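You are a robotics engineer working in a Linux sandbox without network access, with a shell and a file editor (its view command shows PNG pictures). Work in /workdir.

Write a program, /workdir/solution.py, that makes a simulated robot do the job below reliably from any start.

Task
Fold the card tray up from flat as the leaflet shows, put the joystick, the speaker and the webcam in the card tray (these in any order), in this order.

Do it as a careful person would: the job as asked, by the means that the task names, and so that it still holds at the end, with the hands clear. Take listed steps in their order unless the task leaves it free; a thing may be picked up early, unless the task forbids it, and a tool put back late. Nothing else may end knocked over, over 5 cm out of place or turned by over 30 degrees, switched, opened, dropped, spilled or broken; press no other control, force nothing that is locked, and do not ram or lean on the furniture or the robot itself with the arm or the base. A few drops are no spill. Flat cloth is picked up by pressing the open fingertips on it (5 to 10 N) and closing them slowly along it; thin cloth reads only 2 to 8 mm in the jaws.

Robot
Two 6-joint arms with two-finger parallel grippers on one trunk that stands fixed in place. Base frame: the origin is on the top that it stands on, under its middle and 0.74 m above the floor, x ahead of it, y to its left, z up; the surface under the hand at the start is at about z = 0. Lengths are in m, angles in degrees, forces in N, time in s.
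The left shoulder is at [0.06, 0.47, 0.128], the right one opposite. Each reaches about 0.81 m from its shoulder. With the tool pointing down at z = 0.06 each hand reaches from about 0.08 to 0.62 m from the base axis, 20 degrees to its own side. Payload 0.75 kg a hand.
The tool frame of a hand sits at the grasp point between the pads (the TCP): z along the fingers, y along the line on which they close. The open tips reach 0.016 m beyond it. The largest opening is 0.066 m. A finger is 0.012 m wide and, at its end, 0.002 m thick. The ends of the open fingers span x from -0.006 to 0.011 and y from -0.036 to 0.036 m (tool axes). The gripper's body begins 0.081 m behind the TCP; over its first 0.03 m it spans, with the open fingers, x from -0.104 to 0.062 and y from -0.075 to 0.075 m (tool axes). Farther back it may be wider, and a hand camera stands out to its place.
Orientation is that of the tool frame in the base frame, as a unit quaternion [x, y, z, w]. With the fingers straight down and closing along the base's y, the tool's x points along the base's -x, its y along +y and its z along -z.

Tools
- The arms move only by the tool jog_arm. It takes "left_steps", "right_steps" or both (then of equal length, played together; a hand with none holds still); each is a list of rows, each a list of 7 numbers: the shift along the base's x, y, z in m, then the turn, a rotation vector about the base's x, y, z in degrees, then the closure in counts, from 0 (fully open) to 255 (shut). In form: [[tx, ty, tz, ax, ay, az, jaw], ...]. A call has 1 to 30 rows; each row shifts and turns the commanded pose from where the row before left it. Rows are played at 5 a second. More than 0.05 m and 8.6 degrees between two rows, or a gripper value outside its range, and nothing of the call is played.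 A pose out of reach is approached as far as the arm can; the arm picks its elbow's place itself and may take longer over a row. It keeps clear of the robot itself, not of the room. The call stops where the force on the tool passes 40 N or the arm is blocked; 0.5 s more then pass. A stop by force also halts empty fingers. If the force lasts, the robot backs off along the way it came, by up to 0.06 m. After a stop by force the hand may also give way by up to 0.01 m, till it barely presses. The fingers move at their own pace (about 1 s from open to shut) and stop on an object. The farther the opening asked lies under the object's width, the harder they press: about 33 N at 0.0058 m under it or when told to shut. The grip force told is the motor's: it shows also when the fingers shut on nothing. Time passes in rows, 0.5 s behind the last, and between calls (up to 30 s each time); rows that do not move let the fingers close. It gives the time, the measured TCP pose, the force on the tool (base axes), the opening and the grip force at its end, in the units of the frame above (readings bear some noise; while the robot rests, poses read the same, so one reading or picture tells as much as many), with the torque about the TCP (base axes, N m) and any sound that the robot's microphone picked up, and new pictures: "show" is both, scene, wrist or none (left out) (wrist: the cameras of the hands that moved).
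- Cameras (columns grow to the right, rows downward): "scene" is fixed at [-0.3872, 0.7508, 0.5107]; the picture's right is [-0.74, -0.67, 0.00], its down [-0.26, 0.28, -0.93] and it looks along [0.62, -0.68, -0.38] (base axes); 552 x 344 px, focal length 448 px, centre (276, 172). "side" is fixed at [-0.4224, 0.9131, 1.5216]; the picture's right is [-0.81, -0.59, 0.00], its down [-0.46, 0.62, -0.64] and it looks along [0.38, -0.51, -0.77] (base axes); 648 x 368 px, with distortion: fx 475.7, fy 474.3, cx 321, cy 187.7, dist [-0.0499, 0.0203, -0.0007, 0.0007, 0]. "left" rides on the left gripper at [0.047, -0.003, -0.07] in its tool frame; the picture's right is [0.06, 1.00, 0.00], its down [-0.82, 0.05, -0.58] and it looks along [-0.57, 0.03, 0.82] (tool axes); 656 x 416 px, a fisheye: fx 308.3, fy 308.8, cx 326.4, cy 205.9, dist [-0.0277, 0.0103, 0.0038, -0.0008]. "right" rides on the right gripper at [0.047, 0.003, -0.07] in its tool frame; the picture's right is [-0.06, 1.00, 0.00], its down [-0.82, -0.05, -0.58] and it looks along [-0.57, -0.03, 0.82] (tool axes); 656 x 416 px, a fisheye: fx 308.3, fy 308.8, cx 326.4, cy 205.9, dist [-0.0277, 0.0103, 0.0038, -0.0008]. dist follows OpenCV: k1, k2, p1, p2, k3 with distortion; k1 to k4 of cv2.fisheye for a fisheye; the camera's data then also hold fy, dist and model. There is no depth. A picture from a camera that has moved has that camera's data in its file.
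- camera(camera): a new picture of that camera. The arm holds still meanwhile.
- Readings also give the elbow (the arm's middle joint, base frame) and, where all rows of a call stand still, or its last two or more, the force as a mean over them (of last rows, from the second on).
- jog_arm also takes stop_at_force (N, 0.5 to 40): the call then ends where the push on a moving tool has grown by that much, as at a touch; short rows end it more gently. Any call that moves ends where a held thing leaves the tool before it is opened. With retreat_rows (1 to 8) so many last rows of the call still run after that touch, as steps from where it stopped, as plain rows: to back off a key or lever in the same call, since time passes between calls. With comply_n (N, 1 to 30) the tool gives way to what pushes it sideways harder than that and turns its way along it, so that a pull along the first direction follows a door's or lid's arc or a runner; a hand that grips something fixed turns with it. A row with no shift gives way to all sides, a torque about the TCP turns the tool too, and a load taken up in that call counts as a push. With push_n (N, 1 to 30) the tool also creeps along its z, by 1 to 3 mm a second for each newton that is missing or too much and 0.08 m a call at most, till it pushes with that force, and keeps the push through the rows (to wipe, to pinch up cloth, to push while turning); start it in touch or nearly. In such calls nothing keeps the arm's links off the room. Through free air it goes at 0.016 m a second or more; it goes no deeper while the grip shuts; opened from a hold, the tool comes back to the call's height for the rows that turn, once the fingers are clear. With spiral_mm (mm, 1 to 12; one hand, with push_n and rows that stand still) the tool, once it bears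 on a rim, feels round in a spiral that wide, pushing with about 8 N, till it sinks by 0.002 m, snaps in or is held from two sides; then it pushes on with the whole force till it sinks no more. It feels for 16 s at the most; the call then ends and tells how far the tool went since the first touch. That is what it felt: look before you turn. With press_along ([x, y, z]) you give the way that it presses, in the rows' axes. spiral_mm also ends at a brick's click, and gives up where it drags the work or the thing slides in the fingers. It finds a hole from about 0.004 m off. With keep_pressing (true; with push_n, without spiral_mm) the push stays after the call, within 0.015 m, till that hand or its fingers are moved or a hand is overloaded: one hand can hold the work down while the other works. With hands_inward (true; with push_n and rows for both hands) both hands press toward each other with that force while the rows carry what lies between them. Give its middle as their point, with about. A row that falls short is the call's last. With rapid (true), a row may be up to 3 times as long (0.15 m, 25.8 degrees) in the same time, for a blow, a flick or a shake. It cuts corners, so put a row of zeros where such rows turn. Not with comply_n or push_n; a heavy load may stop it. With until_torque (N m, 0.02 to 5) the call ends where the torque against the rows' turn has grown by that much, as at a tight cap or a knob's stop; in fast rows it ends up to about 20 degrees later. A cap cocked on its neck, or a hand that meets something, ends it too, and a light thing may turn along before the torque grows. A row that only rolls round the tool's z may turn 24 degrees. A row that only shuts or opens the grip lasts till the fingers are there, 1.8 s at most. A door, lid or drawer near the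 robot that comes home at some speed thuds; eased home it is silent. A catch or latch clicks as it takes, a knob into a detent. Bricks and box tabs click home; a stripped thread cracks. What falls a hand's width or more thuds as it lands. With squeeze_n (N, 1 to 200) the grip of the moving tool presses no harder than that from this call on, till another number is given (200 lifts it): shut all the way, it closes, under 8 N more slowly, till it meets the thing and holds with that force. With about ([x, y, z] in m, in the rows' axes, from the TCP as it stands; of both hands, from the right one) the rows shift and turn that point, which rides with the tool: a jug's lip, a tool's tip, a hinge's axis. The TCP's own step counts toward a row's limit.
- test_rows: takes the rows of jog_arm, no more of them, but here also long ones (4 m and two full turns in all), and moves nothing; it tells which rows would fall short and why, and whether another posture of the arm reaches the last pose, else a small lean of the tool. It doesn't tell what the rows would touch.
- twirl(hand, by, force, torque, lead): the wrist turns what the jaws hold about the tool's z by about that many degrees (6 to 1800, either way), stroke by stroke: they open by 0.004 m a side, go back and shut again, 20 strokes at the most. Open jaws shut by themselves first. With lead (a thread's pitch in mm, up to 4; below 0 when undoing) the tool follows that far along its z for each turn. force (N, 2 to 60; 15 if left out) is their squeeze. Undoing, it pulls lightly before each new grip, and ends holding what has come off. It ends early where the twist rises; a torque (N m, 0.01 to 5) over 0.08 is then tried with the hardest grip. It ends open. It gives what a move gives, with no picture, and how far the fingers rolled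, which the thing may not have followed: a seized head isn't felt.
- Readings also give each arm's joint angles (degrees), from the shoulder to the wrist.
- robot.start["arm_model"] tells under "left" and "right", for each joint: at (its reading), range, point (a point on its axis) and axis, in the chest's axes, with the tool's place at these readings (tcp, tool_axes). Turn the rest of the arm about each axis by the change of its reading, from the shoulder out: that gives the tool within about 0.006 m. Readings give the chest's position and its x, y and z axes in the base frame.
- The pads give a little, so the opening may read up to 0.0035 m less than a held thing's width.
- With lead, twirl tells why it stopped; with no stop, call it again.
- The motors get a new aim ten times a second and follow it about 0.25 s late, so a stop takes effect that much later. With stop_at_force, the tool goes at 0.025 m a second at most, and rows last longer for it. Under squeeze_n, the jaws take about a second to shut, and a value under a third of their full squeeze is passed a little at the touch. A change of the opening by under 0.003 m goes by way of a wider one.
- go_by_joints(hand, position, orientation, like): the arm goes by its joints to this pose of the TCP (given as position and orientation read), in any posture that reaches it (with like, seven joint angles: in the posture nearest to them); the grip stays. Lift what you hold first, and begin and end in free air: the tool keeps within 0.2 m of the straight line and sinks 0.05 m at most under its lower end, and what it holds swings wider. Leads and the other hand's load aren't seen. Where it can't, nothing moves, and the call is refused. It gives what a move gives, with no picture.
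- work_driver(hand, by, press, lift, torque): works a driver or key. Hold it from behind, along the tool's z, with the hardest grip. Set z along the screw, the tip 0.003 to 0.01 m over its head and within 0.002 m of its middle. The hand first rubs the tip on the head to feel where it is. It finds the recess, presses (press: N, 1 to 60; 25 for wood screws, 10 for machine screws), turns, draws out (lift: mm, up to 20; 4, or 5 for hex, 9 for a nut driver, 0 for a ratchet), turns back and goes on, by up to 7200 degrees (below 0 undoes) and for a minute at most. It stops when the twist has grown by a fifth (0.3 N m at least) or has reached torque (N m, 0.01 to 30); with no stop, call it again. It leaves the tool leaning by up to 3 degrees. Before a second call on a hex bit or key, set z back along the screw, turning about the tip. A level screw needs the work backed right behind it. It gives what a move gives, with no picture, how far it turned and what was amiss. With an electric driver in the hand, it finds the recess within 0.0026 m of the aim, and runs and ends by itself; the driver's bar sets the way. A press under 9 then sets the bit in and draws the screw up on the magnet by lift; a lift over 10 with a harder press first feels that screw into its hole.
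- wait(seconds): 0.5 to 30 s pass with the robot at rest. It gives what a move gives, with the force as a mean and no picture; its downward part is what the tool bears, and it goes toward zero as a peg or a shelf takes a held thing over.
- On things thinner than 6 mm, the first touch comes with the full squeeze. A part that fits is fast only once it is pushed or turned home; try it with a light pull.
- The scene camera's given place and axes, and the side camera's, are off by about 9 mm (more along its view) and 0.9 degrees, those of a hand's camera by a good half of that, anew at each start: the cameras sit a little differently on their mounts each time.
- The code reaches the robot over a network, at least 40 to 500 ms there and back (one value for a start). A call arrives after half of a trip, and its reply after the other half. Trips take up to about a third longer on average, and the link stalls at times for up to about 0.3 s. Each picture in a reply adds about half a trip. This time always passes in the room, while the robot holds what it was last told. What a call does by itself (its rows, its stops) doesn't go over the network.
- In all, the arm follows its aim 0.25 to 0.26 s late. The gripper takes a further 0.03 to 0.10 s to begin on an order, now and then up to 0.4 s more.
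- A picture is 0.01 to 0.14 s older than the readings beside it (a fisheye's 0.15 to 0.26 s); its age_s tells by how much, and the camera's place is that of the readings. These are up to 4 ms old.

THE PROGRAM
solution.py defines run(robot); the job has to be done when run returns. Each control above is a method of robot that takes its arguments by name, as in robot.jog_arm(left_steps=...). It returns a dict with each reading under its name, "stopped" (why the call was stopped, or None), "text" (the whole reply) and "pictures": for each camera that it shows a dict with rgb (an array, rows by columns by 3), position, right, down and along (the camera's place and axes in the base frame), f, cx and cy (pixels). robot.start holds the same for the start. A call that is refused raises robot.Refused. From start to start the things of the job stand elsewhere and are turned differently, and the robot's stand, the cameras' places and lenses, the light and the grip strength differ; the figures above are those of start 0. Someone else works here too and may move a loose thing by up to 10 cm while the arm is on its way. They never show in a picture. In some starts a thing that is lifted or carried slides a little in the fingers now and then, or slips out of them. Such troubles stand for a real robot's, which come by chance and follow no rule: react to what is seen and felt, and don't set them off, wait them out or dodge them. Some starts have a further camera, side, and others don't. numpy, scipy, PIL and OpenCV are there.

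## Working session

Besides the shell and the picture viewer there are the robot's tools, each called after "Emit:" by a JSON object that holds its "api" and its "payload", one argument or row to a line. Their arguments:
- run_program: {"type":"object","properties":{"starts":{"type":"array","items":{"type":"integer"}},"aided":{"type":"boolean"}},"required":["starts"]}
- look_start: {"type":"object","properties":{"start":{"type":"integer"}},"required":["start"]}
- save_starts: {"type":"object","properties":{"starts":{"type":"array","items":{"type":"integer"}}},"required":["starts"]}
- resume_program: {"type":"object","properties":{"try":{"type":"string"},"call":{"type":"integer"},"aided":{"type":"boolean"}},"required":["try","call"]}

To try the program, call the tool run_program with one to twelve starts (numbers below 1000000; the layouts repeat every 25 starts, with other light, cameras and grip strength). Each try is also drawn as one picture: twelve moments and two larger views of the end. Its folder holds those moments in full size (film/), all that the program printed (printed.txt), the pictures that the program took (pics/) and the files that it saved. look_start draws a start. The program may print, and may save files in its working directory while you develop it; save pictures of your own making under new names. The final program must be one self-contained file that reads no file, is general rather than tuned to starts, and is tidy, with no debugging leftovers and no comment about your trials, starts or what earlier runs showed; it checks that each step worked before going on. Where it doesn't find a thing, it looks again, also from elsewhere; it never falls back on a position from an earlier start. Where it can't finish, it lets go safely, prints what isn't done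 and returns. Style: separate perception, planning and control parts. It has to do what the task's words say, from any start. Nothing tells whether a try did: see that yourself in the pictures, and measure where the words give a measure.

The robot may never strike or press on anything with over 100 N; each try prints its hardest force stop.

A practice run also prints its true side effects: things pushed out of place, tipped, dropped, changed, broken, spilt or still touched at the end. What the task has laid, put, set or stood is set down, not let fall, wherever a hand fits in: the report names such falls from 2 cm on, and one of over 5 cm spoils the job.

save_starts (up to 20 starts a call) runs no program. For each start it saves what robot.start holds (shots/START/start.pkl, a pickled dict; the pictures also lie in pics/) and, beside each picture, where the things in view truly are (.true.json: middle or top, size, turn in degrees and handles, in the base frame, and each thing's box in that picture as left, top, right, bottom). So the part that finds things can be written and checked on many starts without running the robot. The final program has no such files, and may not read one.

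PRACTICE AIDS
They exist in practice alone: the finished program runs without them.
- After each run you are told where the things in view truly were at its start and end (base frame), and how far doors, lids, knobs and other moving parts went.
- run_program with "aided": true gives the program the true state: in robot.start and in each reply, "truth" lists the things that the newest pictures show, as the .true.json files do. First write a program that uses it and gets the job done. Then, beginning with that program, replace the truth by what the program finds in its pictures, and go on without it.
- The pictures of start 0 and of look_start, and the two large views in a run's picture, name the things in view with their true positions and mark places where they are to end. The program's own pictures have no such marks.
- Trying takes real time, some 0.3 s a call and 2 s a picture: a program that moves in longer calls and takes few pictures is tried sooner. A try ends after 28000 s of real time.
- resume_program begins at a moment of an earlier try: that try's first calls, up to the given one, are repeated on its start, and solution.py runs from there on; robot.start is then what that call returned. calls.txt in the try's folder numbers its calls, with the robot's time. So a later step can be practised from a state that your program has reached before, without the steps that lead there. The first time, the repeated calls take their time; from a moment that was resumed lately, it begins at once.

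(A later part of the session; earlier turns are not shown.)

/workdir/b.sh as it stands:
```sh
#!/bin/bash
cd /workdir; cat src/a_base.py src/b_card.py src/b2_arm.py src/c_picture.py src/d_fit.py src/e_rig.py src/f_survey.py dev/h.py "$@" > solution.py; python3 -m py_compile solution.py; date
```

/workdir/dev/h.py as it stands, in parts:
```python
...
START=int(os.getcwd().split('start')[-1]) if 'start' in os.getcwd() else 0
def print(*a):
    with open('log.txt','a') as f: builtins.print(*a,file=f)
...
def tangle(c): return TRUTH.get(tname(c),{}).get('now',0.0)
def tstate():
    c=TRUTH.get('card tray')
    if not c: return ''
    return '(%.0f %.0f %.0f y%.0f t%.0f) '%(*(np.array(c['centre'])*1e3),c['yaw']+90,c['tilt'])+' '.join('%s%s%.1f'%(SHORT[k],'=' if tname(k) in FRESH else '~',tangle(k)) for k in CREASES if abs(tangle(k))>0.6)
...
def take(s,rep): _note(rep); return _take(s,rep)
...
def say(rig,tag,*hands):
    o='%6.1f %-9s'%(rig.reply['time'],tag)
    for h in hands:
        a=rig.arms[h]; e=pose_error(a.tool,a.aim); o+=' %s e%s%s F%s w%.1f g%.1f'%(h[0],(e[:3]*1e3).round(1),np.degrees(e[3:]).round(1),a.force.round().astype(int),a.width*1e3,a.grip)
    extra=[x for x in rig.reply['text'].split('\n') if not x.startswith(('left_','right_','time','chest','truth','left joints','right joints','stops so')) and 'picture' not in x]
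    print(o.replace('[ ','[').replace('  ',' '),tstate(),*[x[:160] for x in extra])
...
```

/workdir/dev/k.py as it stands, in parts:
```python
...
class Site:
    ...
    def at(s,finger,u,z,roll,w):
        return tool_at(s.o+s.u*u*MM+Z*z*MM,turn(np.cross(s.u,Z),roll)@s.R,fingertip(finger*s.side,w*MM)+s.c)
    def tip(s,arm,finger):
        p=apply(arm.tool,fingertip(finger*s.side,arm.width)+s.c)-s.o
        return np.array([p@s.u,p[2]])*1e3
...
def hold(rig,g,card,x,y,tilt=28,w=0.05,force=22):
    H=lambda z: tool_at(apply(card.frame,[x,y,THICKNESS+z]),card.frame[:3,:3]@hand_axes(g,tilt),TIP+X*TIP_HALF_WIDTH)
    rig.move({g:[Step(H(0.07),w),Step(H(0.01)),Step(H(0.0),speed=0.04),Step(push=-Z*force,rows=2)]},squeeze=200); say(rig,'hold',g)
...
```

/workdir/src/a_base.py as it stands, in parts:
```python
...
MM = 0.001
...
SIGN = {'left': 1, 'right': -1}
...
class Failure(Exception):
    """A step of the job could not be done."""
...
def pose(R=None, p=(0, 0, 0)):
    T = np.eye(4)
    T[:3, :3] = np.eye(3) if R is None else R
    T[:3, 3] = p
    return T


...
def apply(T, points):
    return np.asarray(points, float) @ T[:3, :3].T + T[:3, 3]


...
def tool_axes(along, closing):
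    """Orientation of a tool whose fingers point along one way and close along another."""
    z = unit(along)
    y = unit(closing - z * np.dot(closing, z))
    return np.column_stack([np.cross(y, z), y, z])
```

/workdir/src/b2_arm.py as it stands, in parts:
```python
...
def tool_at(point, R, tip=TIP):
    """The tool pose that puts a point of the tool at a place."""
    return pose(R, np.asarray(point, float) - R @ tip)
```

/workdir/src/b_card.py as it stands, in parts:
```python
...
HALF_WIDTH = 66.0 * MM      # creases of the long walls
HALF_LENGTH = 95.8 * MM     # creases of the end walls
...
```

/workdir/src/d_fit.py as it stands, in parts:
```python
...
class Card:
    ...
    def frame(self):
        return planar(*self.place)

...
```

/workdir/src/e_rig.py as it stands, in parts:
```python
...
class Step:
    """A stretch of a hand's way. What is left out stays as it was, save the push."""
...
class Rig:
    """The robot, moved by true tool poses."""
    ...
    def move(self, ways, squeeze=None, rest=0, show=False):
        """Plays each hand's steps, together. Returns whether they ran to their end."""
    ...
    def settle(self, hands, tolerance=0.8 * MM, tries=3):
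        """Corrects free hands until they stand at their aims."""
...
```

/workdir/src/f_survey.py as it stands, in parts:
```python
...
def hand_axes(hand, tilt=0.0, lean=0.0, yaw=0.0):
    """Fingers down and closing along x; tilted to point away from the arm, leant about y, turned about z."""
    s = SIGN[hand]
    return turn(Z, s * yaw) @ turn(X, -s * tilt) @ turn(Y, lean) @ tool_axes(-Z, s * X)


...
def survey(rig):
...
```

Emit:
{"api": "run_program", "payload": {
  "starts": [12,5],
  "aided": true
}}

```text
start 12: the program ran to its end; ended at 168 s after 99 calls; force stops 0; side effects: kit tray is still touched; picture: runs/019_start12/film.png
truly, at the start (base frame, m): card tray middle [0.182, 0.06, 0.001], turned -87.0 degrees; joystick middle [0.115, -0.256, 0.02], turned -65.0 degrees; card tray inside top [0.186, 0.06, 0.002], turned -87.0 degrees; speaker middle [0.173, -0.229, 0.014], turned -65.0 degrees; webcam middle [0.234, -0.2, 0.018], turned -65.0 degrees; purple plug middle [0.536, 0.501, 0.007], turned 90.0 degrees; purple plug middle [0.536, 0.559, 0.007], turned 90.0 degrees; purple lead middle [0.648, 0.53, 0.003]; kit parts tray middle [0.169, -0.231, 0.006], turned -65.0 degrees; white plug middle [0.536, 0.733, 0.007], turned 90.0 degrees; folding leaflet middle [0.422, 0.121, 0.133], turned -92.0 degrees; yellow lead middle [0.648, 0.646, 0.003]; wiring chart middle [0.286, 0.82, 0.133], turned 90.0 degrees; card tray left back ear middle [0.263, 0.187, 0.001], turned to 0.0 degrees (shut 90.0, open 0.0); card tray left inner wall middle [0.172, 0.23, 0.001], turned to 0.0 degrees (shut 90.0, open 0.0); white plug middle [0.536, 0.791, 0.007], turned 90.0 degrees
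truly, at the end (base frame, m): card tray middle [0.152, 0.062, 0.001], turned -71.0 degrees; joystick middle [0.115, -0.256, 0.02], turned -65.0 degrees; card tray inside top [0.156, 0.063, 0.002], turned -71.0 degrees; speaker middle [0.173, -0.229, 0.014], turned -65.0 degrees; webcam middle [0.234, -0.2, 0.018], turned -65.0 degrees; card tray right outer wall middle [0.19, -0.051, 0.001], turned to 0.0 degrees (shut 90.0, open 0.0); card tray right wall top middle [0.198, -0.076, 0.001], turned to 0.1 degrees (shut 90.0, open 0.0); card tray back wall middle [0.237, 0.09, 0.001], turned to 0.0 degrees (shut 90.0, open 0.0); card tray right front ear middle [0.107, -0.082, 0.001], turned to 0.4 degrees (shut 90.0, open 0.0); card tray left back ear middle [0.196, 0.206, 0.001], turned to 0.6 degrees (shut 90.0, open 0.0); card tray right inner wall middle [0.206, -0.1, 0.001], turned to 0.1 degrees (shut 90.0, open 0.0); card tray front wall middle [0.067, 0.034, 0.001], turned to 0.5 degrees (shut 90.0, open 0.0); card tray right back ear middle [0.274, -0.026, 0.001], turned to 0.8 degrees (shut 90.0, open 0.0); card tray left outer wall middle [0.114, 0.175, 0.001], turned to 0.5 degrees (shut 90.0, open 0.0); card tray left wall top middle [0.106, 0.2, 0.001], turned to -0.2 degrees (shut 90.0, open 0.0); folding leaflet middle [0.432, 0.121, 0.133], turned -93.0 degrees
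truly, parts that move: card tray left back ear turns from 90 (shut) to 0 (open) degrees: 0 at the start, 0 to 1.4 on the way, 0.6 at the end; card tray left inner wall turns from 90 (shut) to 0 (open) degrees: 0 at the start, -0.2 to 0 on the way, -0.2 at the end; card tray left wall top turns from 90 (shut) to 0 (open) degrees: 0 at the start, -0.2 to 0 on the way, -0.2 at the end; card tray left outer wall turns from 90 (shut) to 0 (open) degrees: 0 at the start, 0 to 0.6 on the way, 0.5 at the end; card tray left front ear turns from 90 (shut) to 0 (open) degrees: 0 at the start, 0 to 0 on the way, 0 at the end; card tray right inner wall turns from 90 (shut) to 0 (open) degrees: 0 at the start, 0 to 0.1 on the way, 0.1 at the end; card tray right wall top turns from 90 (shut) to 0 (open) degrees: 0 at the start, 0 to 0.2 on the way, 0.1 at the end; card tray right outer wall turns from 90 (shut) to 0 (open) degrees: 0 at the start, 0 to 0.6 on the way, 0 at the end

start 5: the program ran to its end; ended at 146 s after 101 calls; force stops 3, the hardest at 50 N; side effects: kit tray is still touched; picture: runs/019_start5/film.png
truly, at the start (base frame, m): card tray middle [0.165, 0.062, 0.001], turned -90.0 degrees; joystick middle [0.184, -0.221, 0.02], turned 136.0 degrees; card tray inside top [0.169, 0.062, 0.002], turned -90.0 degrees; speaker middle [0.139, -0.267, 0.014], turned 136.0 degrees; webcam middle [0.092, -0.316, 0.018], turned 136.0 degrees; card tray right back ear middle [0.253, -0.06, 0.001], turned to 0.0 degrees (shut 90.0, open 0.0); folding leaflet middle [0.425, 0.086, 0.133], turned -97.0 degrees; card tray back wall middle [0.255, 0.062, 0.001], turned to 0.0 degrees (shut 90.0, open 0.0); card tray right outer wall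 middle [0.165, -0.057, 0.001], turned to 0.0 degrees (shut 90.0, open 0.0); card tray right wall top middle [0.165, -0.083, 0.001], turned to 0.0 degrees (shut 90.0, open 0.0); card tray right inner wall middle [0.165, -0.109, 0.001], turned to 0.0 degrees (shut 90.0, open 0.0); card tray left back ear middle [0.253, 0.184, 0.001], turned to 0.0 degrees (shut 90.0, open 0.0); card tray right front ear middle [0.077, -0.06, 0.001], turned to 0.0 degrees (shut 90.0, open 0.0); card tray front wall middle [0.075, 0.062, 0.001], turned to 0.0 degrees (shut 90.0, open 0.0); card tray left outer wall middle [0.165, 0.181, 0.001], turned to 0.0 degrees (shut 90.0, open 0.0); card tray left wall top middle [0.165, 0.207, 0.001], turned to 0.0 degrees (shut 90.0, open 0.0)
truly, at the end (base frame, m): card tray middle [0.182, -0.006, 0.001], turned -84.0 degrees; joystick middle [0.199, -0.266, 0.02], turned 124.0 degrees; card tray inside top [0.186, -0.005, 0.002], turned -84.0 degrees; speaker middle [0.146, -0.302, 0.014], turned 123.0 degrees; webcam middle [0.089, -0.339, 0.018], turned 123.0 degrees; card tray left inner wall middle [0.163, 0.164, 0.001], turned to 0.1 degrees (shut 90.0, open 0.0); card tray left wall top middle [0.166, 0.139, 0.001], turned to 0.1 degrees (shut 90.0, open 0.0); card tray left outer wall middle [0.168, 0.113, 0.001], turned to 0.0 degrees (shut 90.0, open 0.0); card tray front wall middle [0.093, -0.015, 0.001], turned to 0.3 degrees (shut 90.0, open 0.0); card tray back wall middle [0.271, 0.004, 0.001], turned to 0.3 degrees (shut 90.0, open 0.0); card tray left back ear middle [0.256, 0.126, 0.001], turned to 0.1 degrees (shut 90.0, open 0.0); card tray left front ear middle [0.081, 0.106, 0.001], turned to 0.1 degrees (shut 90.0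, open 0.0); card tray right outer wall middle [0.195, -0.124, 0.001], turned to 0.1 degrees (shut 90.0, open 0.0); card tray right front ear middle [0.108, -0.137, 0.001], turned to 0.1 degrees (shut 90.0, open 0.0); card tray right wall top middle [0.198, -0.15, 0.001], turned to 0.1 degrees (shut 90.0, open 0.0); card tray right back ear middle [0.283, -0.117, 0.001], turned to 0.3 degrees (shut 90.0, open 0.0)
truly, parts that move: card tray right back ear turns from 90 (shut) to 0 (open) degrees: 0 at the start, 0 to 0.4 on the way, 0.3 at the end; card tray back wall turns from 90 (shut) to 0 (open) degrees: 0 at the start, 0 to 0.3 on the way, 0.3 at the end; card tray right outer wall turns from 90 (shut) to 0 (open) degrees: 0 at the start, 0 to 0.2 on the way, 0.1 at the end; card tray right wall top turns from 90 (shut) to 0 (open) degrees: 0 at the start, -0.1 to 0.2 on the way, 0.1 at the end; card tray right inner wall turns from 90 (shut) to 0 (open) degrees: 0 at the start, 0 to 0 on the way, 0 at the end; card tray left back ear turns from 90 (shut) to 0 (open) degrees: 0 at the start, 0 to 0.1 on the way, 0.1 at the end; card tray right front ear turns from 90 (shut) to 0 (open) degrees: 0 at the start, 0 to 0.2 on the way, 0.1 at the end; card tray front wall turns from 90 (shut) to 0 (open) degrees: 0 at the start, 0 to 0.3 on the way, 0.3 at the end
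```

```bash
cd /workdir && for s in 12 5; do tail -n +14 runs/019_start$s/log.txt | cut -c1-520; done
```

```text
 29.8 hold   r e[-0.2 -1.  0.4][-0.2 -0.1 0.3] F[2 5 20] w50.2 g0.1 (182 60 1 y3 t0) 
pinch 4: [r-1.9 a0.0 ov1.9 w65.9 g0][r-1.8 a0.1 ov1.8 w61.4 g4][r-0.7 a1.5 ov1.8 w61.4 g5][r0.6 a3.3 ov1.9 w61.4 g4][r2.1 a5.2 ov1.5 w61.4 g4][r3.5 a0.7 ov-2.8 w48.6 g0]
  -> (182 60 1 y3 t0) b=0.7
pinch 10: [r-1.7 a0.7 ov2.3 w65.3 g0][r-1.7 a0.9 ov2.4 w64.5 g9][r-0.2 a3.0 ov2.6 w64.5 g8][r1.2 a5.0 ov2.4 w64.4 g8][r2.5 a6.8 ov2.4 w64.3 g8][r4.1 a9.1 ov2.2 w64.2 g9][r5.6 a10.9 ov2.2 w64.0 g8][r7.1 a12.8 ov2.2 w64.0 g8][r8.5 a14.9 ov2.0 w63.8 g8][r9.6 a0.0 ov-7.5 w41.9 g1]
  -> (182 60 1 y3 t0) 
pinch 25: [r-1.8 a0.0 ov1.8 w66.1 g0][r-0.6 a-0.1 ov-0.3 w0.0 g21][r0.3 a-0.1 ov-0.3 w0.0 g21][r1.8 a-0.1 ov-0.3 w0.0 g21][r3.0 a-0.1 ov-0.4 w0.0 g22][r4.4 a-0.1 ov-0.4 w0.0 g21][r6.1 a-0.1 ov-0.2 w0.0 g21][r7.3 a-0.1 ov-0.5 w0.0 g21][r8.4 a-0.1 ov-0.6 w0.0 g21][r10.3 a-0.1 ov-0.5 w0.0 g21][r11.8 a-0.1 ov-0.6 w0.0 g21]
  -> (176 60 1 y6 t0) lb=1.3 rb=0.8
carry 0 14: [r0.0 a-0.0 ov-0.3 w29.2 g0][r-1.5 a-0.1 ov-0.2 w32.3 g6]u44.5[r-1.3 a-0.0 ov-0.1 w30.8 g2][r-1.4 a1.1 ov-0.3 w30.8 g3][r-1.5 a2.0 ov-0.0 w30.9 g3][r-1.5 a5.6 ov-0.1 w30.8 g2][r-1.6 a10.4 ov0.0 w30.8 g2]
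  -> (174 60 1 y7 t0) lb=1.3 rb=0.8
carry 12 14: [r-11.9 a0.3 ov1.7 w29.0 g0][r-14.3 a0.0 ov1.0 w30.8 g3]u38.9[r-14.3 a0.0 ov1.1 w30.5 g2]
  -> (168 61 1 y10 t0) lb=0.9 rb=0.8
carry 25 14: [r-24.7 a0.1 ov1.3 w28.8 g0][r-26.9 a0.1 ov1.0 w30.5 g1]u42.7[r-27.1 a0.1 ov1.1 w30.5 g2]
  -> (165 62 1 y12 t0) rb=0.8
carry -8 14: [r8.1 a-0.2 ov-1.0 w3.6 g0][r5.9 a-0.1 ov-0.9 w1.9 g0]u37.0[r6.3 a-0.0 ov-1.1 w3.0 g0]
  -> (165 62 1 y12 t0) rb=0.8
carry 0 20: [r-0.2 a-0.0 ov-0.2 w29.8 g0][r-3.7 a-0.1 ov-0.6 w31.5 g3]u26.7[r-3.0 a-0.0 ov-0.3 w30.3 g1]
  -> (164 62 1 y12 t0) lb=1.3 rb=0.8
carry 12 20: [r-11.7 a0.0 ov1.6 w29.1 g0][r-15.5 a0.0 ov0.9 w31.0 g3]u27.7[r-15.5 a0.0 ov1.2 w30.6 g1]
  -> (152 62 1 y19 t0) rb=0.8
 28.2 hold   r e[0.8 -2.3 0.2][-0.1 0.1 0.1] F[0 4 22] w50.1 g0.0 (165 62 1 y0 t0) 
pinch 4: [r-1.5 a-0.0/0.0/-0.0 ov0.9 w66.1 g0][r-1.0 a-0.1/1.1/0.1 ov1.2 w59.9 g4][r-0.1 a-0.1/1.6/0.9 ov1.1 w59.9 g3][r1.6 a-0.1/2.7/2.0 ov1.5 w59.9 g3][r3.1 a-0.1/3.5/3.1 ov1.2 w59.9 g4][r4.7 a-0.1/4.5/4.1 ov1.4 w60.2 g3][r6.0 a-0.1/5.3/4.9 ov1.3 w60.1 g3][r7.4 a-0.1/6.1/6.0 ov1.4 w60.1 g3][r8.8 a-0.1/7.0/6.8 ov1.3 w59.9 g2][r11.0 a-0.1/8.4/8.2 ov1.4 w59.7 g1][r12.8 a-0.1/9.4/9.5 ov1.4 w59.3 g3]
  -> (165 62 1 y0 t0) lt=1.3 li=1.0
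pinch 10: [r-1.4 a-0.0/1.3/1.0 ov3.0 w66.0 g0][r-1.4 a-0.1/1.4/1.0 ov2.4 w60.1 g9][r-0.1 a-0.1/2.2/1.8 ov2.4 w59.8 g9][r1.3 a-0.1/3.1/2.7 ov2.7 w59.8 g9][r2.6 a-0.1/3.9/3.7 ov2.8 w60.0 g9][r4.5 a-0.1/5.0/4.9 ov2.5 w59.9 g8][r5.6 a-0.1/5.7/5.8 ov2.6 w59.9 g8][r7.4 a-0.1/6.6/7.2 ov2.7 w59.6 g10][r8.6 a-0.1/7.3/8.0 ov2.7 w59.5 g9][r10.6 a-0.1/8.5/9.5 ov3.1 w59.3 g8][r12.6 a-0.1/9.7/10.9 ov3.3 w59.1 g9]
  -> (165 62 1 y0 t0) lt=1.4 li=1.3
pinch 25: [r-1.5 a-0.0/1.3/1.3 ov3.0 w66.3 g0][r-1.0 a-0.2/2.1/1.3 ov2.9 w56.7 g21][r-0.2 a-0.2/2.5/2.0 ov3.0 w56.9 g20][r1.4 a-0.2/3.2/3.2 ov3.0 w56.9 g20][r2.9 a-0.2/4.0/4.2 ov2.8 w56.8 g20][r4.6 a-0.2/4.7/5.5 ov3.1 w56.6 g20][r5.8 a-0.2/5.4/6.5 ov2.9 w56.7 g19][r7.5 a-0.2/6.1/7.8 ov3.1 w56.6 g19][r8.8 a-0.2/6.7/8.9 ov3.2 w56.3 g18][r11.4 a-0.2/7.2/11.0 ov3.4 w52.7 g20][r13.0 a-0.2/7.9/12.1 ov3.4 w52.6 g19]
  -> (165 61 1 y0 t0) lt=1.2 li=1.1
carry 0 14: [r-0.1 a-0.0/-0.1/0.2 ov-0.8 w29.3 g0][r-2.9 a0.2/0.1/0.2 ov-0.5 w30.3 g2]u35.7[r-2.9 a0.1/0.1/0.2 ov-1.5 w29.7 g0]
  -> (166 46 1 y1 t0) 
carry 12 14: [r-11.7 a0.1/0.1/0.2 ov0.5 w29.7 g0][r-13.6 a-0.0/0.1/0.2 ov-0.7 w30.2 g2]u41.8[r-14.2 a0.0/-0.0/-0.0 ov-2.6 w29.5 g0]
  -> (167 36 1 y3 t0) 
carry 25 14: [r-25.1 a0.0/-0.0/-0.0 ov-0.3 w29.0 g0][r-25.6 a0.0/-0.0/-0.0 ov-1.1 w31.3 g0]u51.5[r-26.2 a0.0/-0.0/-0.0 ov-3.3 w30.2 g0]
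  -> (168 35 1 y3 t0) 
carry -8 14: [r7.6 a-0.0/-0.0/0.0 ov-1.6 w3.1 g0][r3.8 a-0.0/-0.0/0.1 ov-1.2 w3.4 g0]u33.2[r4.4 a0.0/-0.0/-0.0 ov-1.5 w3.9 g0]
  -> (174 20 1 y4 t0) 
carry 0 20: [r-0.3 a-0.1/-0.3/0.4 ov-0.8 w29.6 g0][r-4.3 a0.0/0.0/0.1 ov0.9 w30.3 g1]u29.7[r-3.8 a0.3/0.1/0.1 ov0.3 w30.0 g0]
  -> (181 -3 1 y6 t0) 
carry 12 20: [r-11.9 a0.2/0.1/0.1 ov1.0 w29.4 g0][r-12.9 a0.2/0.1/0.1 ov0.8 w32.2 g0]u50.6[r-15.9 a0.0/0.1/0.1 ov-7.6 w29.8 g0]
  -> (182 -6 1 y6 t0) 
```

```bash
cd /workdir
cat > dev/x6.py <<'E'
class Job:
    def __init__(s,rig,card): s.rig=rig; s.card=card
    def go(s,h,*st,**k): return s.rig.move({h:list(st)},**k)
    def look(s,h,T,w=None):
        s.go(h,Step(T,w),squeeze=200,rest=2,show=True); s.card=look(s.rig,h,s.card,False)
    def park(s,h):
        a=s.rig.arms[h]; p=a.aim[:3,3]
        s.go(h,Step(rows=1),Step(pose(a.aim[:3,:3],(p[0],p[1],max(p[2],0.1)))),Step(pose(hand_axes(h,10),apply(s.card.frame,(0,SIGN[h]*0.17,0.13)))))
    def pinch(s,h,site,L,ang,top,sq,wait=0,regrip=True):
        rig=s.rig; arm=rig.arms[h]; th=ang(); d=63.5-L if th<2 else 61.5-L*np.cos(np.radians(th)); r0=-1.5 if th<2 else 0; down=-Z*18
        s.look(h,site().at(-1,-d,55,r0,66),0.066); S=site()
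        s.go(h,Step(S.at(-1,-d,9,r0,66),speed=0.06),rest=1); rig.settle([h],1.2*MM,2)
        w0=d+L*np.cos(np.radians(th)); P=lambda r,w=w0:S.at(-1,-d,1.5,r,w)
        s.go(h,Step(P(r0,66),speed=0.03),Step(push=down,rows=2))
        s.go(h,Step(P(r0),0.0,push=down,rows=3),squeeze=7 if th<1 else sq,rest=3); o='pinch set %.1f w %.1f'%(th,arm.width*1e3)
        if regrip and th<1:
            s.go(h,Step(P(1),push=down,rows=3),rest=1); o+=' mini %.1f'%ang()
            s.go(h,Step(opening=0.066,push=down,rows=2),Step(P(r0),push=down),squeeze=200); o+=' left %.1f'%ang()
            s.go(h,Step(opening=0.0,push=down,rows=2),squeeze=sq,rest=3); o+=' w %.1f g %.0f'%(arm.width*1e3,arm.grip)
        def span(roll):
            t=np.radians(roll)+np.arcsin(d/L*np.sin(np.radians(roll)))
            return np.hypot(d+L*np.cos(t),L*np.sin(t))
        s.go(h,*[Step(P(a,span(a)-(L+d-w0)),push=down) for a in np.linspace(0,top,int(np.ceil(top/2.5))+1)]); o+=' top %.1f w %.1f'%(ang(),arm.width*1e3)
        if wait and arm.width>0.045: rig.take(rig.robot.wait(seconds=wait))
        w=min(66,arm.width*1e3+8)
        s.go(h,Step(S.at(-1,-d,2.5,top,w),w*MM,rows=2),Step(S.at(-1,-d,5,top,w),rows=2),Step(S.at(-1,-d,55,top*.4,w),speed=0.08),squeeze=200)
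        print(o,'->',tstate())
    def long_wall(s,wall,h,sq,top,wait):
        rig=s.rig; g='right' if h=='left' else 'left'; sx=-1 if wall=='front' else 1; arm=rig.arms[h]
        site=lambda:Site(s.card,(sx*HALF_WIDTH,SIGN[h]*0.07),X*sx,hand_axes(h,5),5)
        s.go(h,Step(site().at(-1,-16,80,0,66)))
        hold(rig,g,s.card,-sx*0.012,SIGN[g]*0.065,30,0.044)
        for k in range(5):
            if tangle(wall)>11: break
            s.pinch(h,site,47.2,lambda:tangle(wall),30,sq)
        def arc(th,overlap=12):
            t=np.radians(th); e=np.array([np.cos(t),np.sin(t)]); n=np.array([np.sin(t),-np.cos(t)]); c=np.array([0,.75])+n*.75
            if th<=90: return np.maximum(c+e*(47.2-3*np.clip((80-th)/30,0,1))-[0,overlap],[-99,4])
            return c+e*(47.2-overlap)
        th=tangle(wall)
        if th<10: raise Failure('no lift')
        u,z=arc(th); s.look(h,site().at(1,u+10,70,0,50),0.05); S=site()
        s.go(h,Step(S.at(1,u+10,z,0,50),speed=0.08),*[Step(S.at(1,*arc(a),0,50),speed=0.05) for a in np.arange(th,top+.1,(top-th)/16)],rest=1); say(rig,'over',h)
        sag=arm.sag.copy(); rig.settle([h],0.7*MM,3); arm.sag=sag; p=S.tip(arm,1); print('tip angle %.1f'%np.degrees(np.arctan2(p[1]-.75,p[0])),tstate())
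        rig.take(rig.robot.wait(seconds=wait)); say(rig,'held',h)
        s.go(h,*[Step(S.at(1,*arc(a),0,50),speed=0.05) for a in np.arange(top-8,70,-8)],Step(S.at(1,18,70,0,50))); say(rig,'free',h)
        s.park(h); s.park(g)
    def ears(s,h,tops,wait,z=30):
        rig=s.rig; g='right' if h=='left' else 'left'; sy=SIGN[h]; arm=rig.arms[h]
        s.look(h,pose(s.card.frame[:3,:3]@hand_axes(h,10),apply(s.card.frame,(0,sy*0.15,0.11))),0.0)
        hold(rig,g,s.card,0,SIGN[g]*0.04,24,0.05)
        for (wall,sx),top in zip((('back',1),('front',-1)),tops):
            def P(phi,z=z,off=7):
                t=np.radians(phi); e=np.array([-sx*np.sin(t),sy*np.cos(t)]); n=np.array([sx*np.cos(t),sy*np.sin(t)])
                p=np.array([sx*66,sy*93.4])+e*42+n*off
                return tool_at(apply(s.card.frame,np.r_[p,z]*MM),s.card.frame[:3,:3]@hand_axes(h,15))
            a0=tangle(h+' '+wall)-12
            s.go(h,Step(P(a0,70)),Step(P(a0),speed=0.08))
            for b0,b1 in ((a0,45),(45,90),(90,top)):
                s.go(h,*[Step(P(a),speed=0.05) for a in np.linspace(b0,b1,6)[1:]]); say(rig,'ear%d'%b1,h)
            rig.take(rig.robot.wait(seconds=wait))
            s.go(h,*[Step(P(a),speed=0.06) for a in np.arange(top-10,55,-10)],Step(P(60,70))); say(rig,'free',h)
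        s.park(h); s.park(g)
    def flap(s,h):
        rig=s.rig; g='right' if h=='left' else 'left'; sy=SIGN[h]; arm=rig.arms[h]
        site=lambda y=0.1427:Site(s.card,(0,sy*y),Y*sy,tool_axes(-Z,Y))
        ang=lambda:tangle(h+' top')+tangle(h+' inner')
        s.go(g,Step(pose(hand_axes(g,10),apply(s.card.frame,(0,SIGN[g]*0.2,0.14)))))
        for k in range(4):
            if ang()>8: break
            s.pinch(h,site,50.7,ang,32,7,4,False)
        s.look(h,site().at(-1,40,70,-20,0),0.0)
        hold(rig,g,s.card,0,SIGN[g]*0.038,24,0.05)
        S=site(HALF_LENGTH)
        def run(tag,pts):
            s.go(h,*[Step(S.at(-1,u,z,r,w),w*MM,speed=0.04) for u,z,r,w in pts]); say(rig,tag,h)
        run('start',[(108,40,-25,0),(106,4,-25,0),(98,4,-25,0)])
        run('lift1',[(94,9,-25,0),(89,17,-25,0)])
        run('lift2',[(82,27,-25,0),(73,37,-25,0)])
        run('lift3',[(58,50,-25,0),(38,62,-25,0)])
        run('lift4',[(12,70,-25,0),(-10,70,-25,0)])
        run('over',[(-26,62,-25,0),(-35,49,-20,0)])
        run('open',[(-35,44,-12,25),(-34,38,-5,50)])
        run('down',[(-30,28,0,42),(-24,20,0,32)])
        run('down2',[(-17,14,0,22),(-11,12,0,14)])
        s.go(h,Step(S.at(-1,-5.5,12,0,6),0.0,rows=4),squeeze=25,rest=2); say(rig,'clamp',h)
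        s.go(h,Step(S.at(-1,-15,12,0,26),0.026,rows=4),Step(S.at(-1,-15,80,0,26)),squeeze=200); say(rig,'free',h)
        s.park(g); s.park(h)
@guarded
def run(robot):
    rig=Rig(robot); j=Job(rig,survey(rig)); k=START==12
    j.long_wall('back','left',12 if k else 16,135,30 if k else 20)
    j.long_wall('front','left',14,135 if k else 138,15 if k else 25)
    j.ears('left',(150,150) if k else (140,160),10 if k else 5)
    j.ears('right',(150,150),20 if k else 0.5)
    j.flap('left'); j.flap('right')
    j.look('left',pose(hand_axes('left',10),apply(j.card.frame,(0,0.1,0.14))),0.066); say(rig,'end')
E
./b.sh dev/k.py dev/x6.py
```

```text
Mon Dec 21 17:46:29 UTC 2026
```

Emit:
{"api": "run_program", "payload": {
  "starts": [12,5],
  "aided": true
}}

```text
start 12: the program ran to its end; ended at 445 s after 149 calls; force stops 2, the hardest at 42 N; side effects: kit goods was pushed out of place; picture: runs/020_start12/film.png
truly, at the start (base frame, m): card tray middle [0.182, 0.06, 0.001], turned -87.0 degrees; joystick middle [0.115, -0.256, 0.02], turned -65.0 degrees; card tray inside top [0.186, 0.06, 0.002], turned -87.0 degrees; speaker middle [0.173, -0.229, 0.014], turned -65.0 degrees; webcam middle [0.234, -0.2, 0.018], turned -65.0 degrees; purple plug middle [0.536, 0.501, 0.007], turned 90.0 degrees; purple plug middle [0.536, 0.559, 0.007], turned 90.0 degrees; purple lead middle [0.648, 0.53, 0.003]; kit parts tray middle [0.169, -0.231, 0.006], turned -65.0 degrees; white plug middle [0.536, 0.733, 0.007], turned 90.0 degrees; folding leaflet middle [0.422, 0.121, 0.133], turned -92.0 degrees; yellow lead middle [0.648, 0.646, 0.003]; wiring chart middle [0.286, 0.82, 0.133], turned 90.0 degrees; card tray left back ear middle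 [0.263, 0.187, 0.001], turned to 0.0 degrees (shut 90.0, open 0.0); card tray left inner wall middle [0.172, 0.23, 0.001], turned to 0.0 degrees (shut 90.0, open 0.0); white plug middle [0.536, 0.791, 0.007], turned 90.0 degrees
truly, at the end (base frame, m): card tray middle [0.209, -0.012, 0.001], turned -84.0 degrees; joystick middle [0.115, -0.292, 0.02], turned -90.0 degrees; card tray inside top [0.213, -0.012, 0.002], turned -84.0 degrees; speaker middle [0.179, -0.29, 0.014], turned -87.0 degrees; webcam middle [0.246, -0.283, 0.018], turned -85.0 degrees; card tray left inner wall middle [0.193, 0.141, 0.033], turned to 58.7 degrees (shut 90.0, open 0.0); card tray left front ear middle [0.142, 0.096, 0.029], turned to 44.9 degrees (shut 90.0, open 0.0); card tray right inner wall middle [0.225, -0.181, 0.008], turned to 16.3 degrees (shut 90.0, open 0.0); card tray right wall top middle [0.223, -0.157, 0.001], turned to 1.3 degrees (shut 90.0, open 0.0); card tray left outer wall middle [0.197, 0.106, 0.006], turned to 11.0 degrees (shut 90.0, open 0.0); card tray left wall top middle [0.194, 0.131, 0.011], turned to 1.2 degrees (shut 90.0, open 0.0); card tray right outer wall middle [0.22, -0.131, 0.001], turned to 0.0 degrees (shut 90.0, open 0.0); card tray right back ear middle [0.299, -0.127, 0.019], turned to -0.0 degrees (shut 90.0, open 0.0); card tray right front ear middle [0.146, -0.142, 0.021], turned to 0.0 degrees (shut 90.0, open 0.0); card tray left back ear middle [0.275, 0.117, 0.019], turned to -0.9 degrees (shut 90.0, open 0.0); card tray front wall middle [0.134, -0.02, 0.023], turned to 67.3 degrees (shut 90.0, open 0.0)
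truly, parts that move: card tray left back ear turns from 90 (shut) to 0 (open) degrees: 0 at the start, -3.7 to 0 on the way, -0.9 at the end; card tray left inner wall turns from 90 (shut) to 0 (open) degrees: 0 at the start, -0.1 to 114.7 on the way, 58.7 at the end; card tray left wall top turns from 90 (shut) to 0 (open) degrees: 0 at the start, -0.2 to 13.8 on the way, 1.2 at the end; card tray left outer wall turns from 90 (shut) to 0 (open) degrees: 0 at the start, -0.2 to 31.4 on the way, 11 at the end; card tray left front ear turns from 90 (shut) to 0 (open) degrees: 0 at the start, 0 to 79.6 on the way, 44.9 at the end; card tray right inner wall turns from 90 (shut) to 0 (open) degrees: 0 at the start, 0 to 37.1 on the way, 16.3 at the end; card tray right wall top turns from 90 (shut) to 0 (open) degrees: 0 at the start, -0.8 to 9.1 on the way, 1.3 at the end; card tray right outer wall turns from 90 (shut) to 0 (open) degrees: 0 at the start, -0.2 to 1.7 on the way, 0 at the end

start 5: the program ran to its end; ended at 434 s after 183 calls; force stops 13, the hardest at 61 N; side effects: none; picture: runs/020_start5/film.png
truly, at the start (base frame, m): card tray middle [0.165, 0.062, 0.001], turned -90.0 degrees; joystick middle [0.184, -0.221, 0.02], turned 136.0 degrees; card tray inside top [0.169, 0.062, 0.002], turned -90.0 degrees; speaker middle [0.139, -0.267, 0.014], turned 136.0 degrees; webcam middle [0.092, -0.316, 0.018], turned 136.0 degrees; card tray right back ear middle [0.253, -0.06, 0.001], turned to 0.0 degrees (shut 90.0, open 0.0); folding leaflet middle [0.425, 0.086, 0.133], turned -97.0 degrees; card tray back wall middle [0.255, 0.062, 0.001], turned to 0.0 degrees (shut 90.0, open 0.0); card tray right outer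 wall middle [0.165, -0.057, 0.001], turned to 0.0 degrees (shut 90.0, open 0.0); card tray right wall top middle [0.165, -0.083, 0.001], turned to 0.0 degrees (shut 90.0, open 0.0); card tray right inner wall middle [0.165, -0.109, 0.001], turned to 0.0 degrees (shut 90.0, open 0.0); card tray left back ear middle [0.253, 0.184, 0.001], turned to 0.0 degrees (shut 90.0, open 0.0); card tray right front ear middle [0.077, -0.06, 0.001], turned to 0.0 degrees (shut 90.0, open 0.0); card tray front wall middle [0.075, 0.062, 0.001], turned to 0.0 degrees (shut 90.0, open 0.0); card tray left outer wall middle [0.165, 0.181, 0.001], turned to 0.0 degrees (shut 90.0, open 0.0); card tray left wall top middle [0.165, 0.207, 0.001], turned to 0.0 degrees (shut 90.0, open 0.0)
truly, at the end (base frame, m): card tray middle [0.116, 0.046, 0.001], turned -85.0 degrees; joystick middle [0.187, -0.24, 0.02], turned 133.0 degrees; card tray inside top [0.12, 0.047, 0.002], turned -85.0 degrees; speaker middle [0.143, -0.284, 0.014], turned 134.0 degrees; webcam middle [0.095, -0.332, 0.018], turned 135.0 degrees; kit parts tray middle [0.147, -0.282, 0.006], turned 136.0 degrees; card tray right inner wall middle [0.131, -0.123, 0.008], turned to 17.7 degrees (shut 90.0, open 0.0); card tray right wall top middle [0.129, -0.098, 0.001], turned to 0.2 degrees (shut 90.0, open 0.0); card tray right outer wall middle [0.127, -0.073, 0.001], turned to 0.2 degrees (shut 90.0, open 0.0); card tray right front ear middle [0.04, -0.083, 0.006], turned to 0.0 degrees (shut 90.0, open 0.0); card tray left outer wall middle [0.106, 0.165, 0.001], turned to 0.1 degrees (shut 90.0, open 0.0); card tray left wall top middle [0.103, 0.191, 0.001], turned to 1.1 degrees (shut 90.0, open 0.0);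 card tray right back ear middle [0.214, -0.068, 0.006], turned to -0.2 degrees (shut 90.0, open 0.0); card tray left inner wall middle [0.101, 0.215, 0.009], turned to 19.4 degrees (shut 90.0, open 0.0); card tray left front ear middle [0.018, 0.161, 0.006], turned to 0.2 degrees (shut 90.0, open 0.0); card tray left back ear middle [0.192, 0.176, 0.006], turned to 0.3 degrees (shut 90.0, open 0.0)
truly, parts that move: card tray right back ear turns from 90 (shut) to 0 (open) degrees: 0 at the start, -0.2 to 0 on the way, -0.2 at the end; card tray back wall turns from 90 (shut) to 0 (open) degrees: 0 at the start, 0 to 39.6 on the way, 13.6 at the end; card tray right outer wall turns from 90 (shut) to 0 (open) degrees: 0 at the start, -0.2 to 0.4 on the way, 0.2 at the end; card tray right wall top turns from 90 (shut) to 0 (open) degrees: 0 at the start, -0.6 to 5.8 on the way, 0.2 at the end; card tray right inner wall turns from 90 (shut) to 0 (open) degrees: 0 at the start, -0.1 to 39.4 on the way, 17.7 at the end; card tray left back ear turns from 90 (shut) to 0 (open) degrees: 0 at the start, 0 to 3.4 on the way, 0.3 at the end; card tray right front ear turns from 90 (shut) to 0 (open) degrees: 0 at the start, 0 to 0.4 on the way, 0 at the end; card tray front wall turns from 90 (shut) to 0 (open) degrees: 0 at the start, 0 to 13.2 on the way, 13.1 at the end
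```

```bash
cd /workdir && for s in 12; do tail -n +13 runs/020_start$s/log.txt | cut -c1-220; done
```

```text
[187.   57.7   3.1] 0.26350412363029796
 30.6 hold   r e[0.1 -1.2 0.6][-0. -0.1 0.1] F[0 4 20] w44.3 g0.6 (182 60 1 y3 t0) 
look [188.4  58.1   3. ] 106 158
pinch set 0.0 w 60.2 mini 2.8 left 1.1 w 54.3 g 10 top 4.6 w 15.0 -> (184 60 1 y4 t0) b=4.6
look [190.9  58.3   4.1] 105 158
pinch set 4.6 w 59.8 top 35.9 w 46.9 -> (183 59 1 y5 t0) b=13.2
look [189.3  60.8   4.8] 93 153
 80.3 over   l e[12.2 0.9 1.2][-0.6 -0.6 1.7] F[7 -3 5] w49.6 g1.0 (182 60 1 y6 t0) b=111.7
tip angle 121.3 (181 60 1 y6 t0) b=115.4
 114.8 held   l e[4.1 2.8 2. ][0.1 0. 1.4] F[14 12 9] w49.7 g0.8 (177 59 1 y7 t0) b=114.9
 117.7 free   l e[1.4 1.8 -3.7][0.2 0.2 0.1] F[-1 -1 -5] w49.3 g0.0 (177 59 1 y7 t0) b=67.7
 126.7 hold   r e[-2.2 -2.  0.7][-0. -0.2 0.2] F[0 5 22] w44.0 g0.0 (178 58 1 y7 t0) b=67.7
look [183.6  52.9   6.7] 103 158
pinch set 0.3 w 65.0 mini 2.4 left 1.1 w 61.5 g 12 top 36.1 w 49.2 -> (177 57 1 y7 t0) f=13.0 b=67.6
look [182.9  50.7   7. ] 90 151
 157.7 over   l e[-12.3 -6.4  3. ][-0.7 0.4 -2.3] F[-8 3 6] w49.7 g0.9 (177 57 1 y7 t0) f=113.1 b=67.6
tip angle 122.1 (180 57 1 y6 t0) f=117.3 b=67.4 lo=0.7
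 177.2 held   l e[-4.8 -2.2 1.2][-0.1 -0. -1.2] F[-15 -13  5] w50.1 g1.4 (182 57 1 y5 t0) f=115.6 b=67.4
 180.1 free   l e[0.6 -1. -0.5][0.4 0.3 0.1] F[1 1 -4] w49.7 g0.0 (183 57 1 y5 t0) f=68.1 b=67.4
look [187.7  54.9   5.2] 65 200
 189.4 hold   r e[-0.7 -1.9 0.7][-0.1 -0.  0.1] F[3 14 22] w49.8 g0.0 (182 57 1 y5 t0) f=68.1 b=67.4
 193.4 ear45   l e[0.4 -3.1 0.8][0.2 0.2 0.2] F[3 -2 -2] w0.2 g21.6 (182 56 1 y5 t0) f=68.0 b=54.9 lb=-1.3
 195.3 ear90   l e[0.3 -0.2 0.3][0. 0.2 0.2] F[-3 6 0] w0.2 g20.6 (182 56 1 y5 t0) f=68.0 b=54.9 lb=-1.3
 196.9 ear150  l e[0. 0. 0.][0. 0. 0.] F[-3 11 2] w0.2 g21.1 (188 50 1 y5 t0) f=67.8 b=55.0 lb=-1.0 ro=1.1 stopped in row 5 (left hand): the force on the tool passed its limit at 42 N (the readings are from after the sto
 211.0 free   l e[-3.1 -3.9 6.8][-1.3 0.1 0.1] F[-1 1 -5] w0.2 g21.6 (193 49 1 y4 t0) f=67.8 b=55.0 lb=-1.0
 215.2 ear45   l e[-4.3 -3.6 8.4][-1.2 -0.  0.1] F[-5 8 5] w0.2 g21.5 (205 44 1 y2 t0) f=72.6 b=55.1 lf=8.7 lb~-1.0
 217.0 ear90   l e[-1.6 -2.7 6.1][-0.8 0.1 0.4] F[-3 7 2] w0.2 g20.9 (211 37 1 y2 t0) f=82.3 b=55.1 lf=42.0 lb=-1.0
 218.8 ear150  l e[0. 0. 0.][0. 0. 0.] F[0 -4 1] w0.2 g20.7 (211 32 1 y3 t0) f=80.5 b=55.1 lf=79.6 lb=-1.0 stopped in row 5 (left hand): the force on the tool passed its limit at 40 N (the readings are from after the sto
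 232.8 free   l e[0.2 -2.3 4.8][-1.2 -0.1 0. ] F[0 1 -4] w0.2 g21.0 (215 32 1 y2 t0) f=68.2 b=55.1 lf=45.4 lb~-1.0
look [219.6  29.7   2.1] 63 156
 241.6 hold   l e[1. 0.5 0.2][0.1 0.1 -0.6] F[2 -6 14] w50.0 g0.0 (215 32 1 y2 t0) f=68.2 b=55.1 lf=45.4 lb=-1.0
 245.5 ear45   r e[18.6 12.6 33. ][5.5 -1.5 -1.8] F[7 8 -2] w0.0 g19.1 (215 33 1 y2 t0) f=68.2 b=55.1 lf=45.4 lb=-1.0
 247.3 ear90   r e[16.3 10.8 36.4][5.9 -1.8 -1.9] F[-4 -8 0] w0.0 g19.1 (215 33 1 y2 t0) f=68.2 b=55.1 lf=45.4 lb=-1.0
 249.1 ear150  r e[15.3 10.2 34.6][5.7 -1.7 -1.7] F[-5 -7 0] w0.0 g18.9 (215 33 1 y2 t0) f=68.2 b=55.1 lf=45.4 lb=-1.0
 273.0 free   r e[17.8 12.4 31.9][5.1 -1.6 -2.4] F[1 0 -4] w0.0 g19.2 (214 33 1 y2 t0) f=68.2 b=55.1 lf=45.4 lb=-1.0
 277.0 ear45   r e[15.9 13.1 37.2][5.6 -2. -1.8] F[-4 -7 -1] w0.0 g18.8 (214 33 1 y2 t0) f=68.2 b=55.1 lf=45.4 lb=-1.0
 278.8 ear90   r e[16.8 10.9 35.8][5.6 -1.8 -2. ] F[-2 -8 0] w0.0 g19.0 (214 33 1 y2 t0) f=68.2 b=55.1 lf=45.4 lb=-1.0
 280.7 ear150  r e[17.2 11.8 36.1][5.4 -1.8 -1.6] F[-2 -8 0] w0.0 g18.3 (214 33 1 y2 t0) f=68.2 b=55.1 lf=45.4 lb=-1.0
 304.5 free   r e[17.3 12.2 34.1][5.6 -1.6 -2.1] F[0 0 -5] w0.0 g18.6 (214 34 1 y2 t0) f=68.1 b=55.2 lf=45.4 lb=-0.9
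look [220.   31.4   2. ] 42 95
pinch set -0.1 w 61.3 top 45.2 w 57.2 -> (214 33 1 y2 t0) f=68.1 b=55.2 lf=45.3 lb=-0.9 lt=1.4 li=18.5
look [218.2  32.5   2.2] 43 131
 338.9 hold   r e[6.6 -6.4 9.4][0.8 -0.1 -0.7] F[1 1 3] w49.4 g0.0 (214 33 1 y2 t0) f=68.1 b=55.2 lf=45.3 lb=-0.9 lt=1.4 li=18.5
 341.9 start   l e[1.1 2.5 3. ][0.4 -0.8 0.6] F[-3 5 0] w0.0 g21.2 (214 33 1 y2 t0) f=68.1 b=55.2 lf=45.3 lb=-0.9 lt=1.4 li=18.5
 343.3 lift1   l e[1.2 0.6 1.6][0.5 -0.7 0.7] F[-1 2 -6] w0.0 g20.8 (214 31 1 y2 t0) f=68.1 b=55.2 lf=45.3 lb=-0.9 lo=0.9 lt=2.1 li=22.1
 345.0 lift2   l e[0.5 0.5 0.4][0.5 -0.5 0.4] F[1 2 -5] w0.0 g21.9 (215 24 1 y3 t0) f=68.1 b=55.2 lf=45.2 lb=-0.9 lo=7.1 lt=6.6 li=30.6
 347.1 lift3   l e[1.9 3.2 -2.3][0.7 -0.5 0.6] F[-3 6 -1] w0.0 g21.1 (221 0 7 y4 t3) f=68.1 b=55.2 lf=45.2 lb=-0.9 lo=10.3 lt=8.7 li=34.4 ro=1.7 rt=0.9
 349.3 lift4   l e[2.5 1.8 -0.7][0.7 -0.4 0.4] F[-2 8 0] w0.0 g21.0 (224 -19 1 y5 t0) f=62.6 b=55.2 lf=48.1 lb=-0.9 lo=29.1 lt=13.8 li=48.7
 351.3 over   l e[2.3 1.8 -1.1][0.5 -0.3 0.4] F[-1 9 2] w0.0 g21.3 (224 -19 1 y5 t0) f=72.2 b=55.2 lf=71.6 lb=-0.9 lo=31.4 lt=13.2 li=98.2
 353.1 open   l e[1.2 1.8 0.3][0.3 -0.1 -0.2] F[-2 7 0] w49.7 g0.0 (225 -30 1 y5 t0) f=80.3 b=55.2 lf=60.7 lb=-0.9 lo=14.1 lt=9.5 li=105.2
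 354.7 down   l e[1.4 1. 1.2][0.2 -0. -0.3] F[0 0 3] w32.1 g0.1 (225 -30 1 y5 t0) f=69.1 b=55.2 lf=63.0 lb=-0.9 lt=7.0 li=114.7
 355.9 down2   l e[1.4 1.5 0.2][0.4 0.1 -0.4] F[1 -4 0] w13.4 g0.0 (225 -30 1 y5 t0) f=67.5 b=55.2 lf=51.8 lb=-0.9 lo=7.0 lt=5.3 li=97.0
 358.2 clamp   l e[2.  0.8 -0.3][0.5 -0.1 -0.6] F[1 -3 0] w0.0 g19.0 (225 -30 1 y5 t0) f=67.5 b=55.2 lf=45.4 lb=-0.9 lo=7.1 lt=4.3 li=88.1
 360.6 free   l e[2.2 -0.5 -3.5][0.8 0.2 -0.5] F[0 0 -4] w26.2 g0.1 (226 -32 1 y5 t0) f=67.4 b=55.2 lf=45.3 lb=-0.9 lo=11.7 lt=1.3 li=59.5
look [221.2   5.9  10.7] 8 96
pinch set 0.5 w 49.0 top 0.5 w 0.1 -> (216 -15 1 y4 t0) f=67.3 b=55.2 lf=45.0 lb~-0.9 lo=11.1 lt=1.3 li=58.7 rt=1.1
look [220.4 -14.3   4.5] 33 102
pinch set 1.3 w 62.0 top 43.4 w 58.3 -> (209 -14 1 y6 t0) f=67.3 b=55.2 lf~45.0 lb=-0.9 lo~11.1 lt=1.3 li=58.7 rt=1.3 ri=16.3
look [213.2 -15.8   5.6] 62 111
 414.5 hold   l e[-0.7 0.6 0.4][-0.7 0.2 -0.5] F[1 -2 23] w49.7 g0.0 (209 -14 1 y6 t0) f=67.3 b=55.2 lf=45.0 lb=-0.9 lo=11.0 lt=1.3 li=58.7 rt=1.3 ri=16.3
 417.6 start   r e[16.5 -10.4  8.4][-3. -5.6 -6.4] F[-1 -5 1] w0.0 g20.6 (209 -14 1 y6 t0) f=67.3 b=55.2 lf=45.0 lb~-0.9 lo=11.0 lt=1.3 li=58.7 rt=1.3 ri=16.3
 419.0 lift1   r e[17.3 -8.4 7.4][-2.5 -5. -6.2] F[1 -2 -7] w0.0 g19.9 (209 -14 1 y6 t0) f=67.3 b=55.2 lf=45.0 lb~-0.9 lo=11.0 lt=1.3 li=58.7 rt=1.3 ri=16.3
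 420.6 lift2   r e[18. -2.5 6.7][-1.5 -4.9 -5.8] F[0 -3 -4] w0.0 g20.5 (209 -14 1 y6 t0) f=67.3 b=55.2 lf=45.0 lb=-0.9 lo=11.0 lt=1.3 li=58.7 rt=1.3 ri=16.3
 422.6 lift3   r e[17.9 -0.1 4. ][-0.9 -3.9 -5.2] F[-4 -6 0] w0.0 g20.2 (209 -14 1 y6 t0) f=67.3 b=55.2 lf=45.0 lb~-0.9 lo=11.0 lt=1.3 li=58.7 rt=1.3 ri=16.3
 424.8 lift4   r e[21.4 0.2 0.7][-0.9 -3.4 -4.7] F[-3 -6 -1] w0.0 g19.4 (209 -14 1 y6 t0) f=67.3 b=55.2 lf=45.0 lb=-0.9 lo=11.0 lt=1.3 li=58.7 rt=1.3 ri=16.3
 426.8 over   r e[17.1 -2.3 -1.1][-0.6 -2.6 -3. ] F[-3 -9 -1] w0.0 g20.6 (209 -14 1 y6 t0) f=67.3 b=55.2 lf=45.0 lb~-0.9 lo=11.0 lt=1.3 li=58.7 rt=1.3 ri=16.3
 428.7 open   r e[6.3 0.8 -2.8][0.1 0.2 0.3] F[-2 -7 -1] w50.2 g0.0 (209 -14 1 y6 t0) f=67.3 b=55.2 lf=45.0 lb~-0.9 lo=11.0 lt=1.3 li=58.7 rt=1.3 ri=16.3
 430.3 down   r e[3.6 -0.1 -1.9][0.1 1.1 1.3] F[1 1 3] w32.2 g0.0 (209 -14 1 y6 t0) f=67.3 b=55.2 lf=45.0 lb~-0.9 lo=11.0 lt=1.3 li=58.7 rt=1.3 ri=16.3
 431.6 down2   r e[3.1 1.1 -0.2][0.1 0.7 1.2] F[0 4 1] w14.3 g0.1 (209 -14 1 y6 t0) f=67.3 b=55.2 lf=44.9 lb~-0.9 lo=11.0 lt=1.3 li=58.7 rt=1.3 ri=16.3
 433.8 clamp   r e[3.9 0.8 -2. ][0.1 0.9 1. ] F[2 5 0] w0.1 g18.9 (209 -13 1 y6 t0) f=67.3 b=55.2 lf=44.9 lb~-0.9 lo=11.0 lt=1.3 li=58.7 rt=1.3 ri=16.3
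 436.2 free   r e[ 8.8  3.8 -13.6][-0.8 2.1 2.1] F[0 -2 -7] w26.0 g0.1 (209 -13 1 y6 t0) f=67.3 b=55.3 lf=44.9 lb~-0.9 lo=11.0 lt=1.2 li=58.7 rt=1.3 ri=16.3
look [215.7 -14.7   5.5] 118 171
 444.4 end    (209 -12 1 y6 t0) f=67.3 b~55.3 lf=44.9 lb=-0.9 lo=11.0 lt=1.2 li=58.7 rt=1.3 ri=16.3
```

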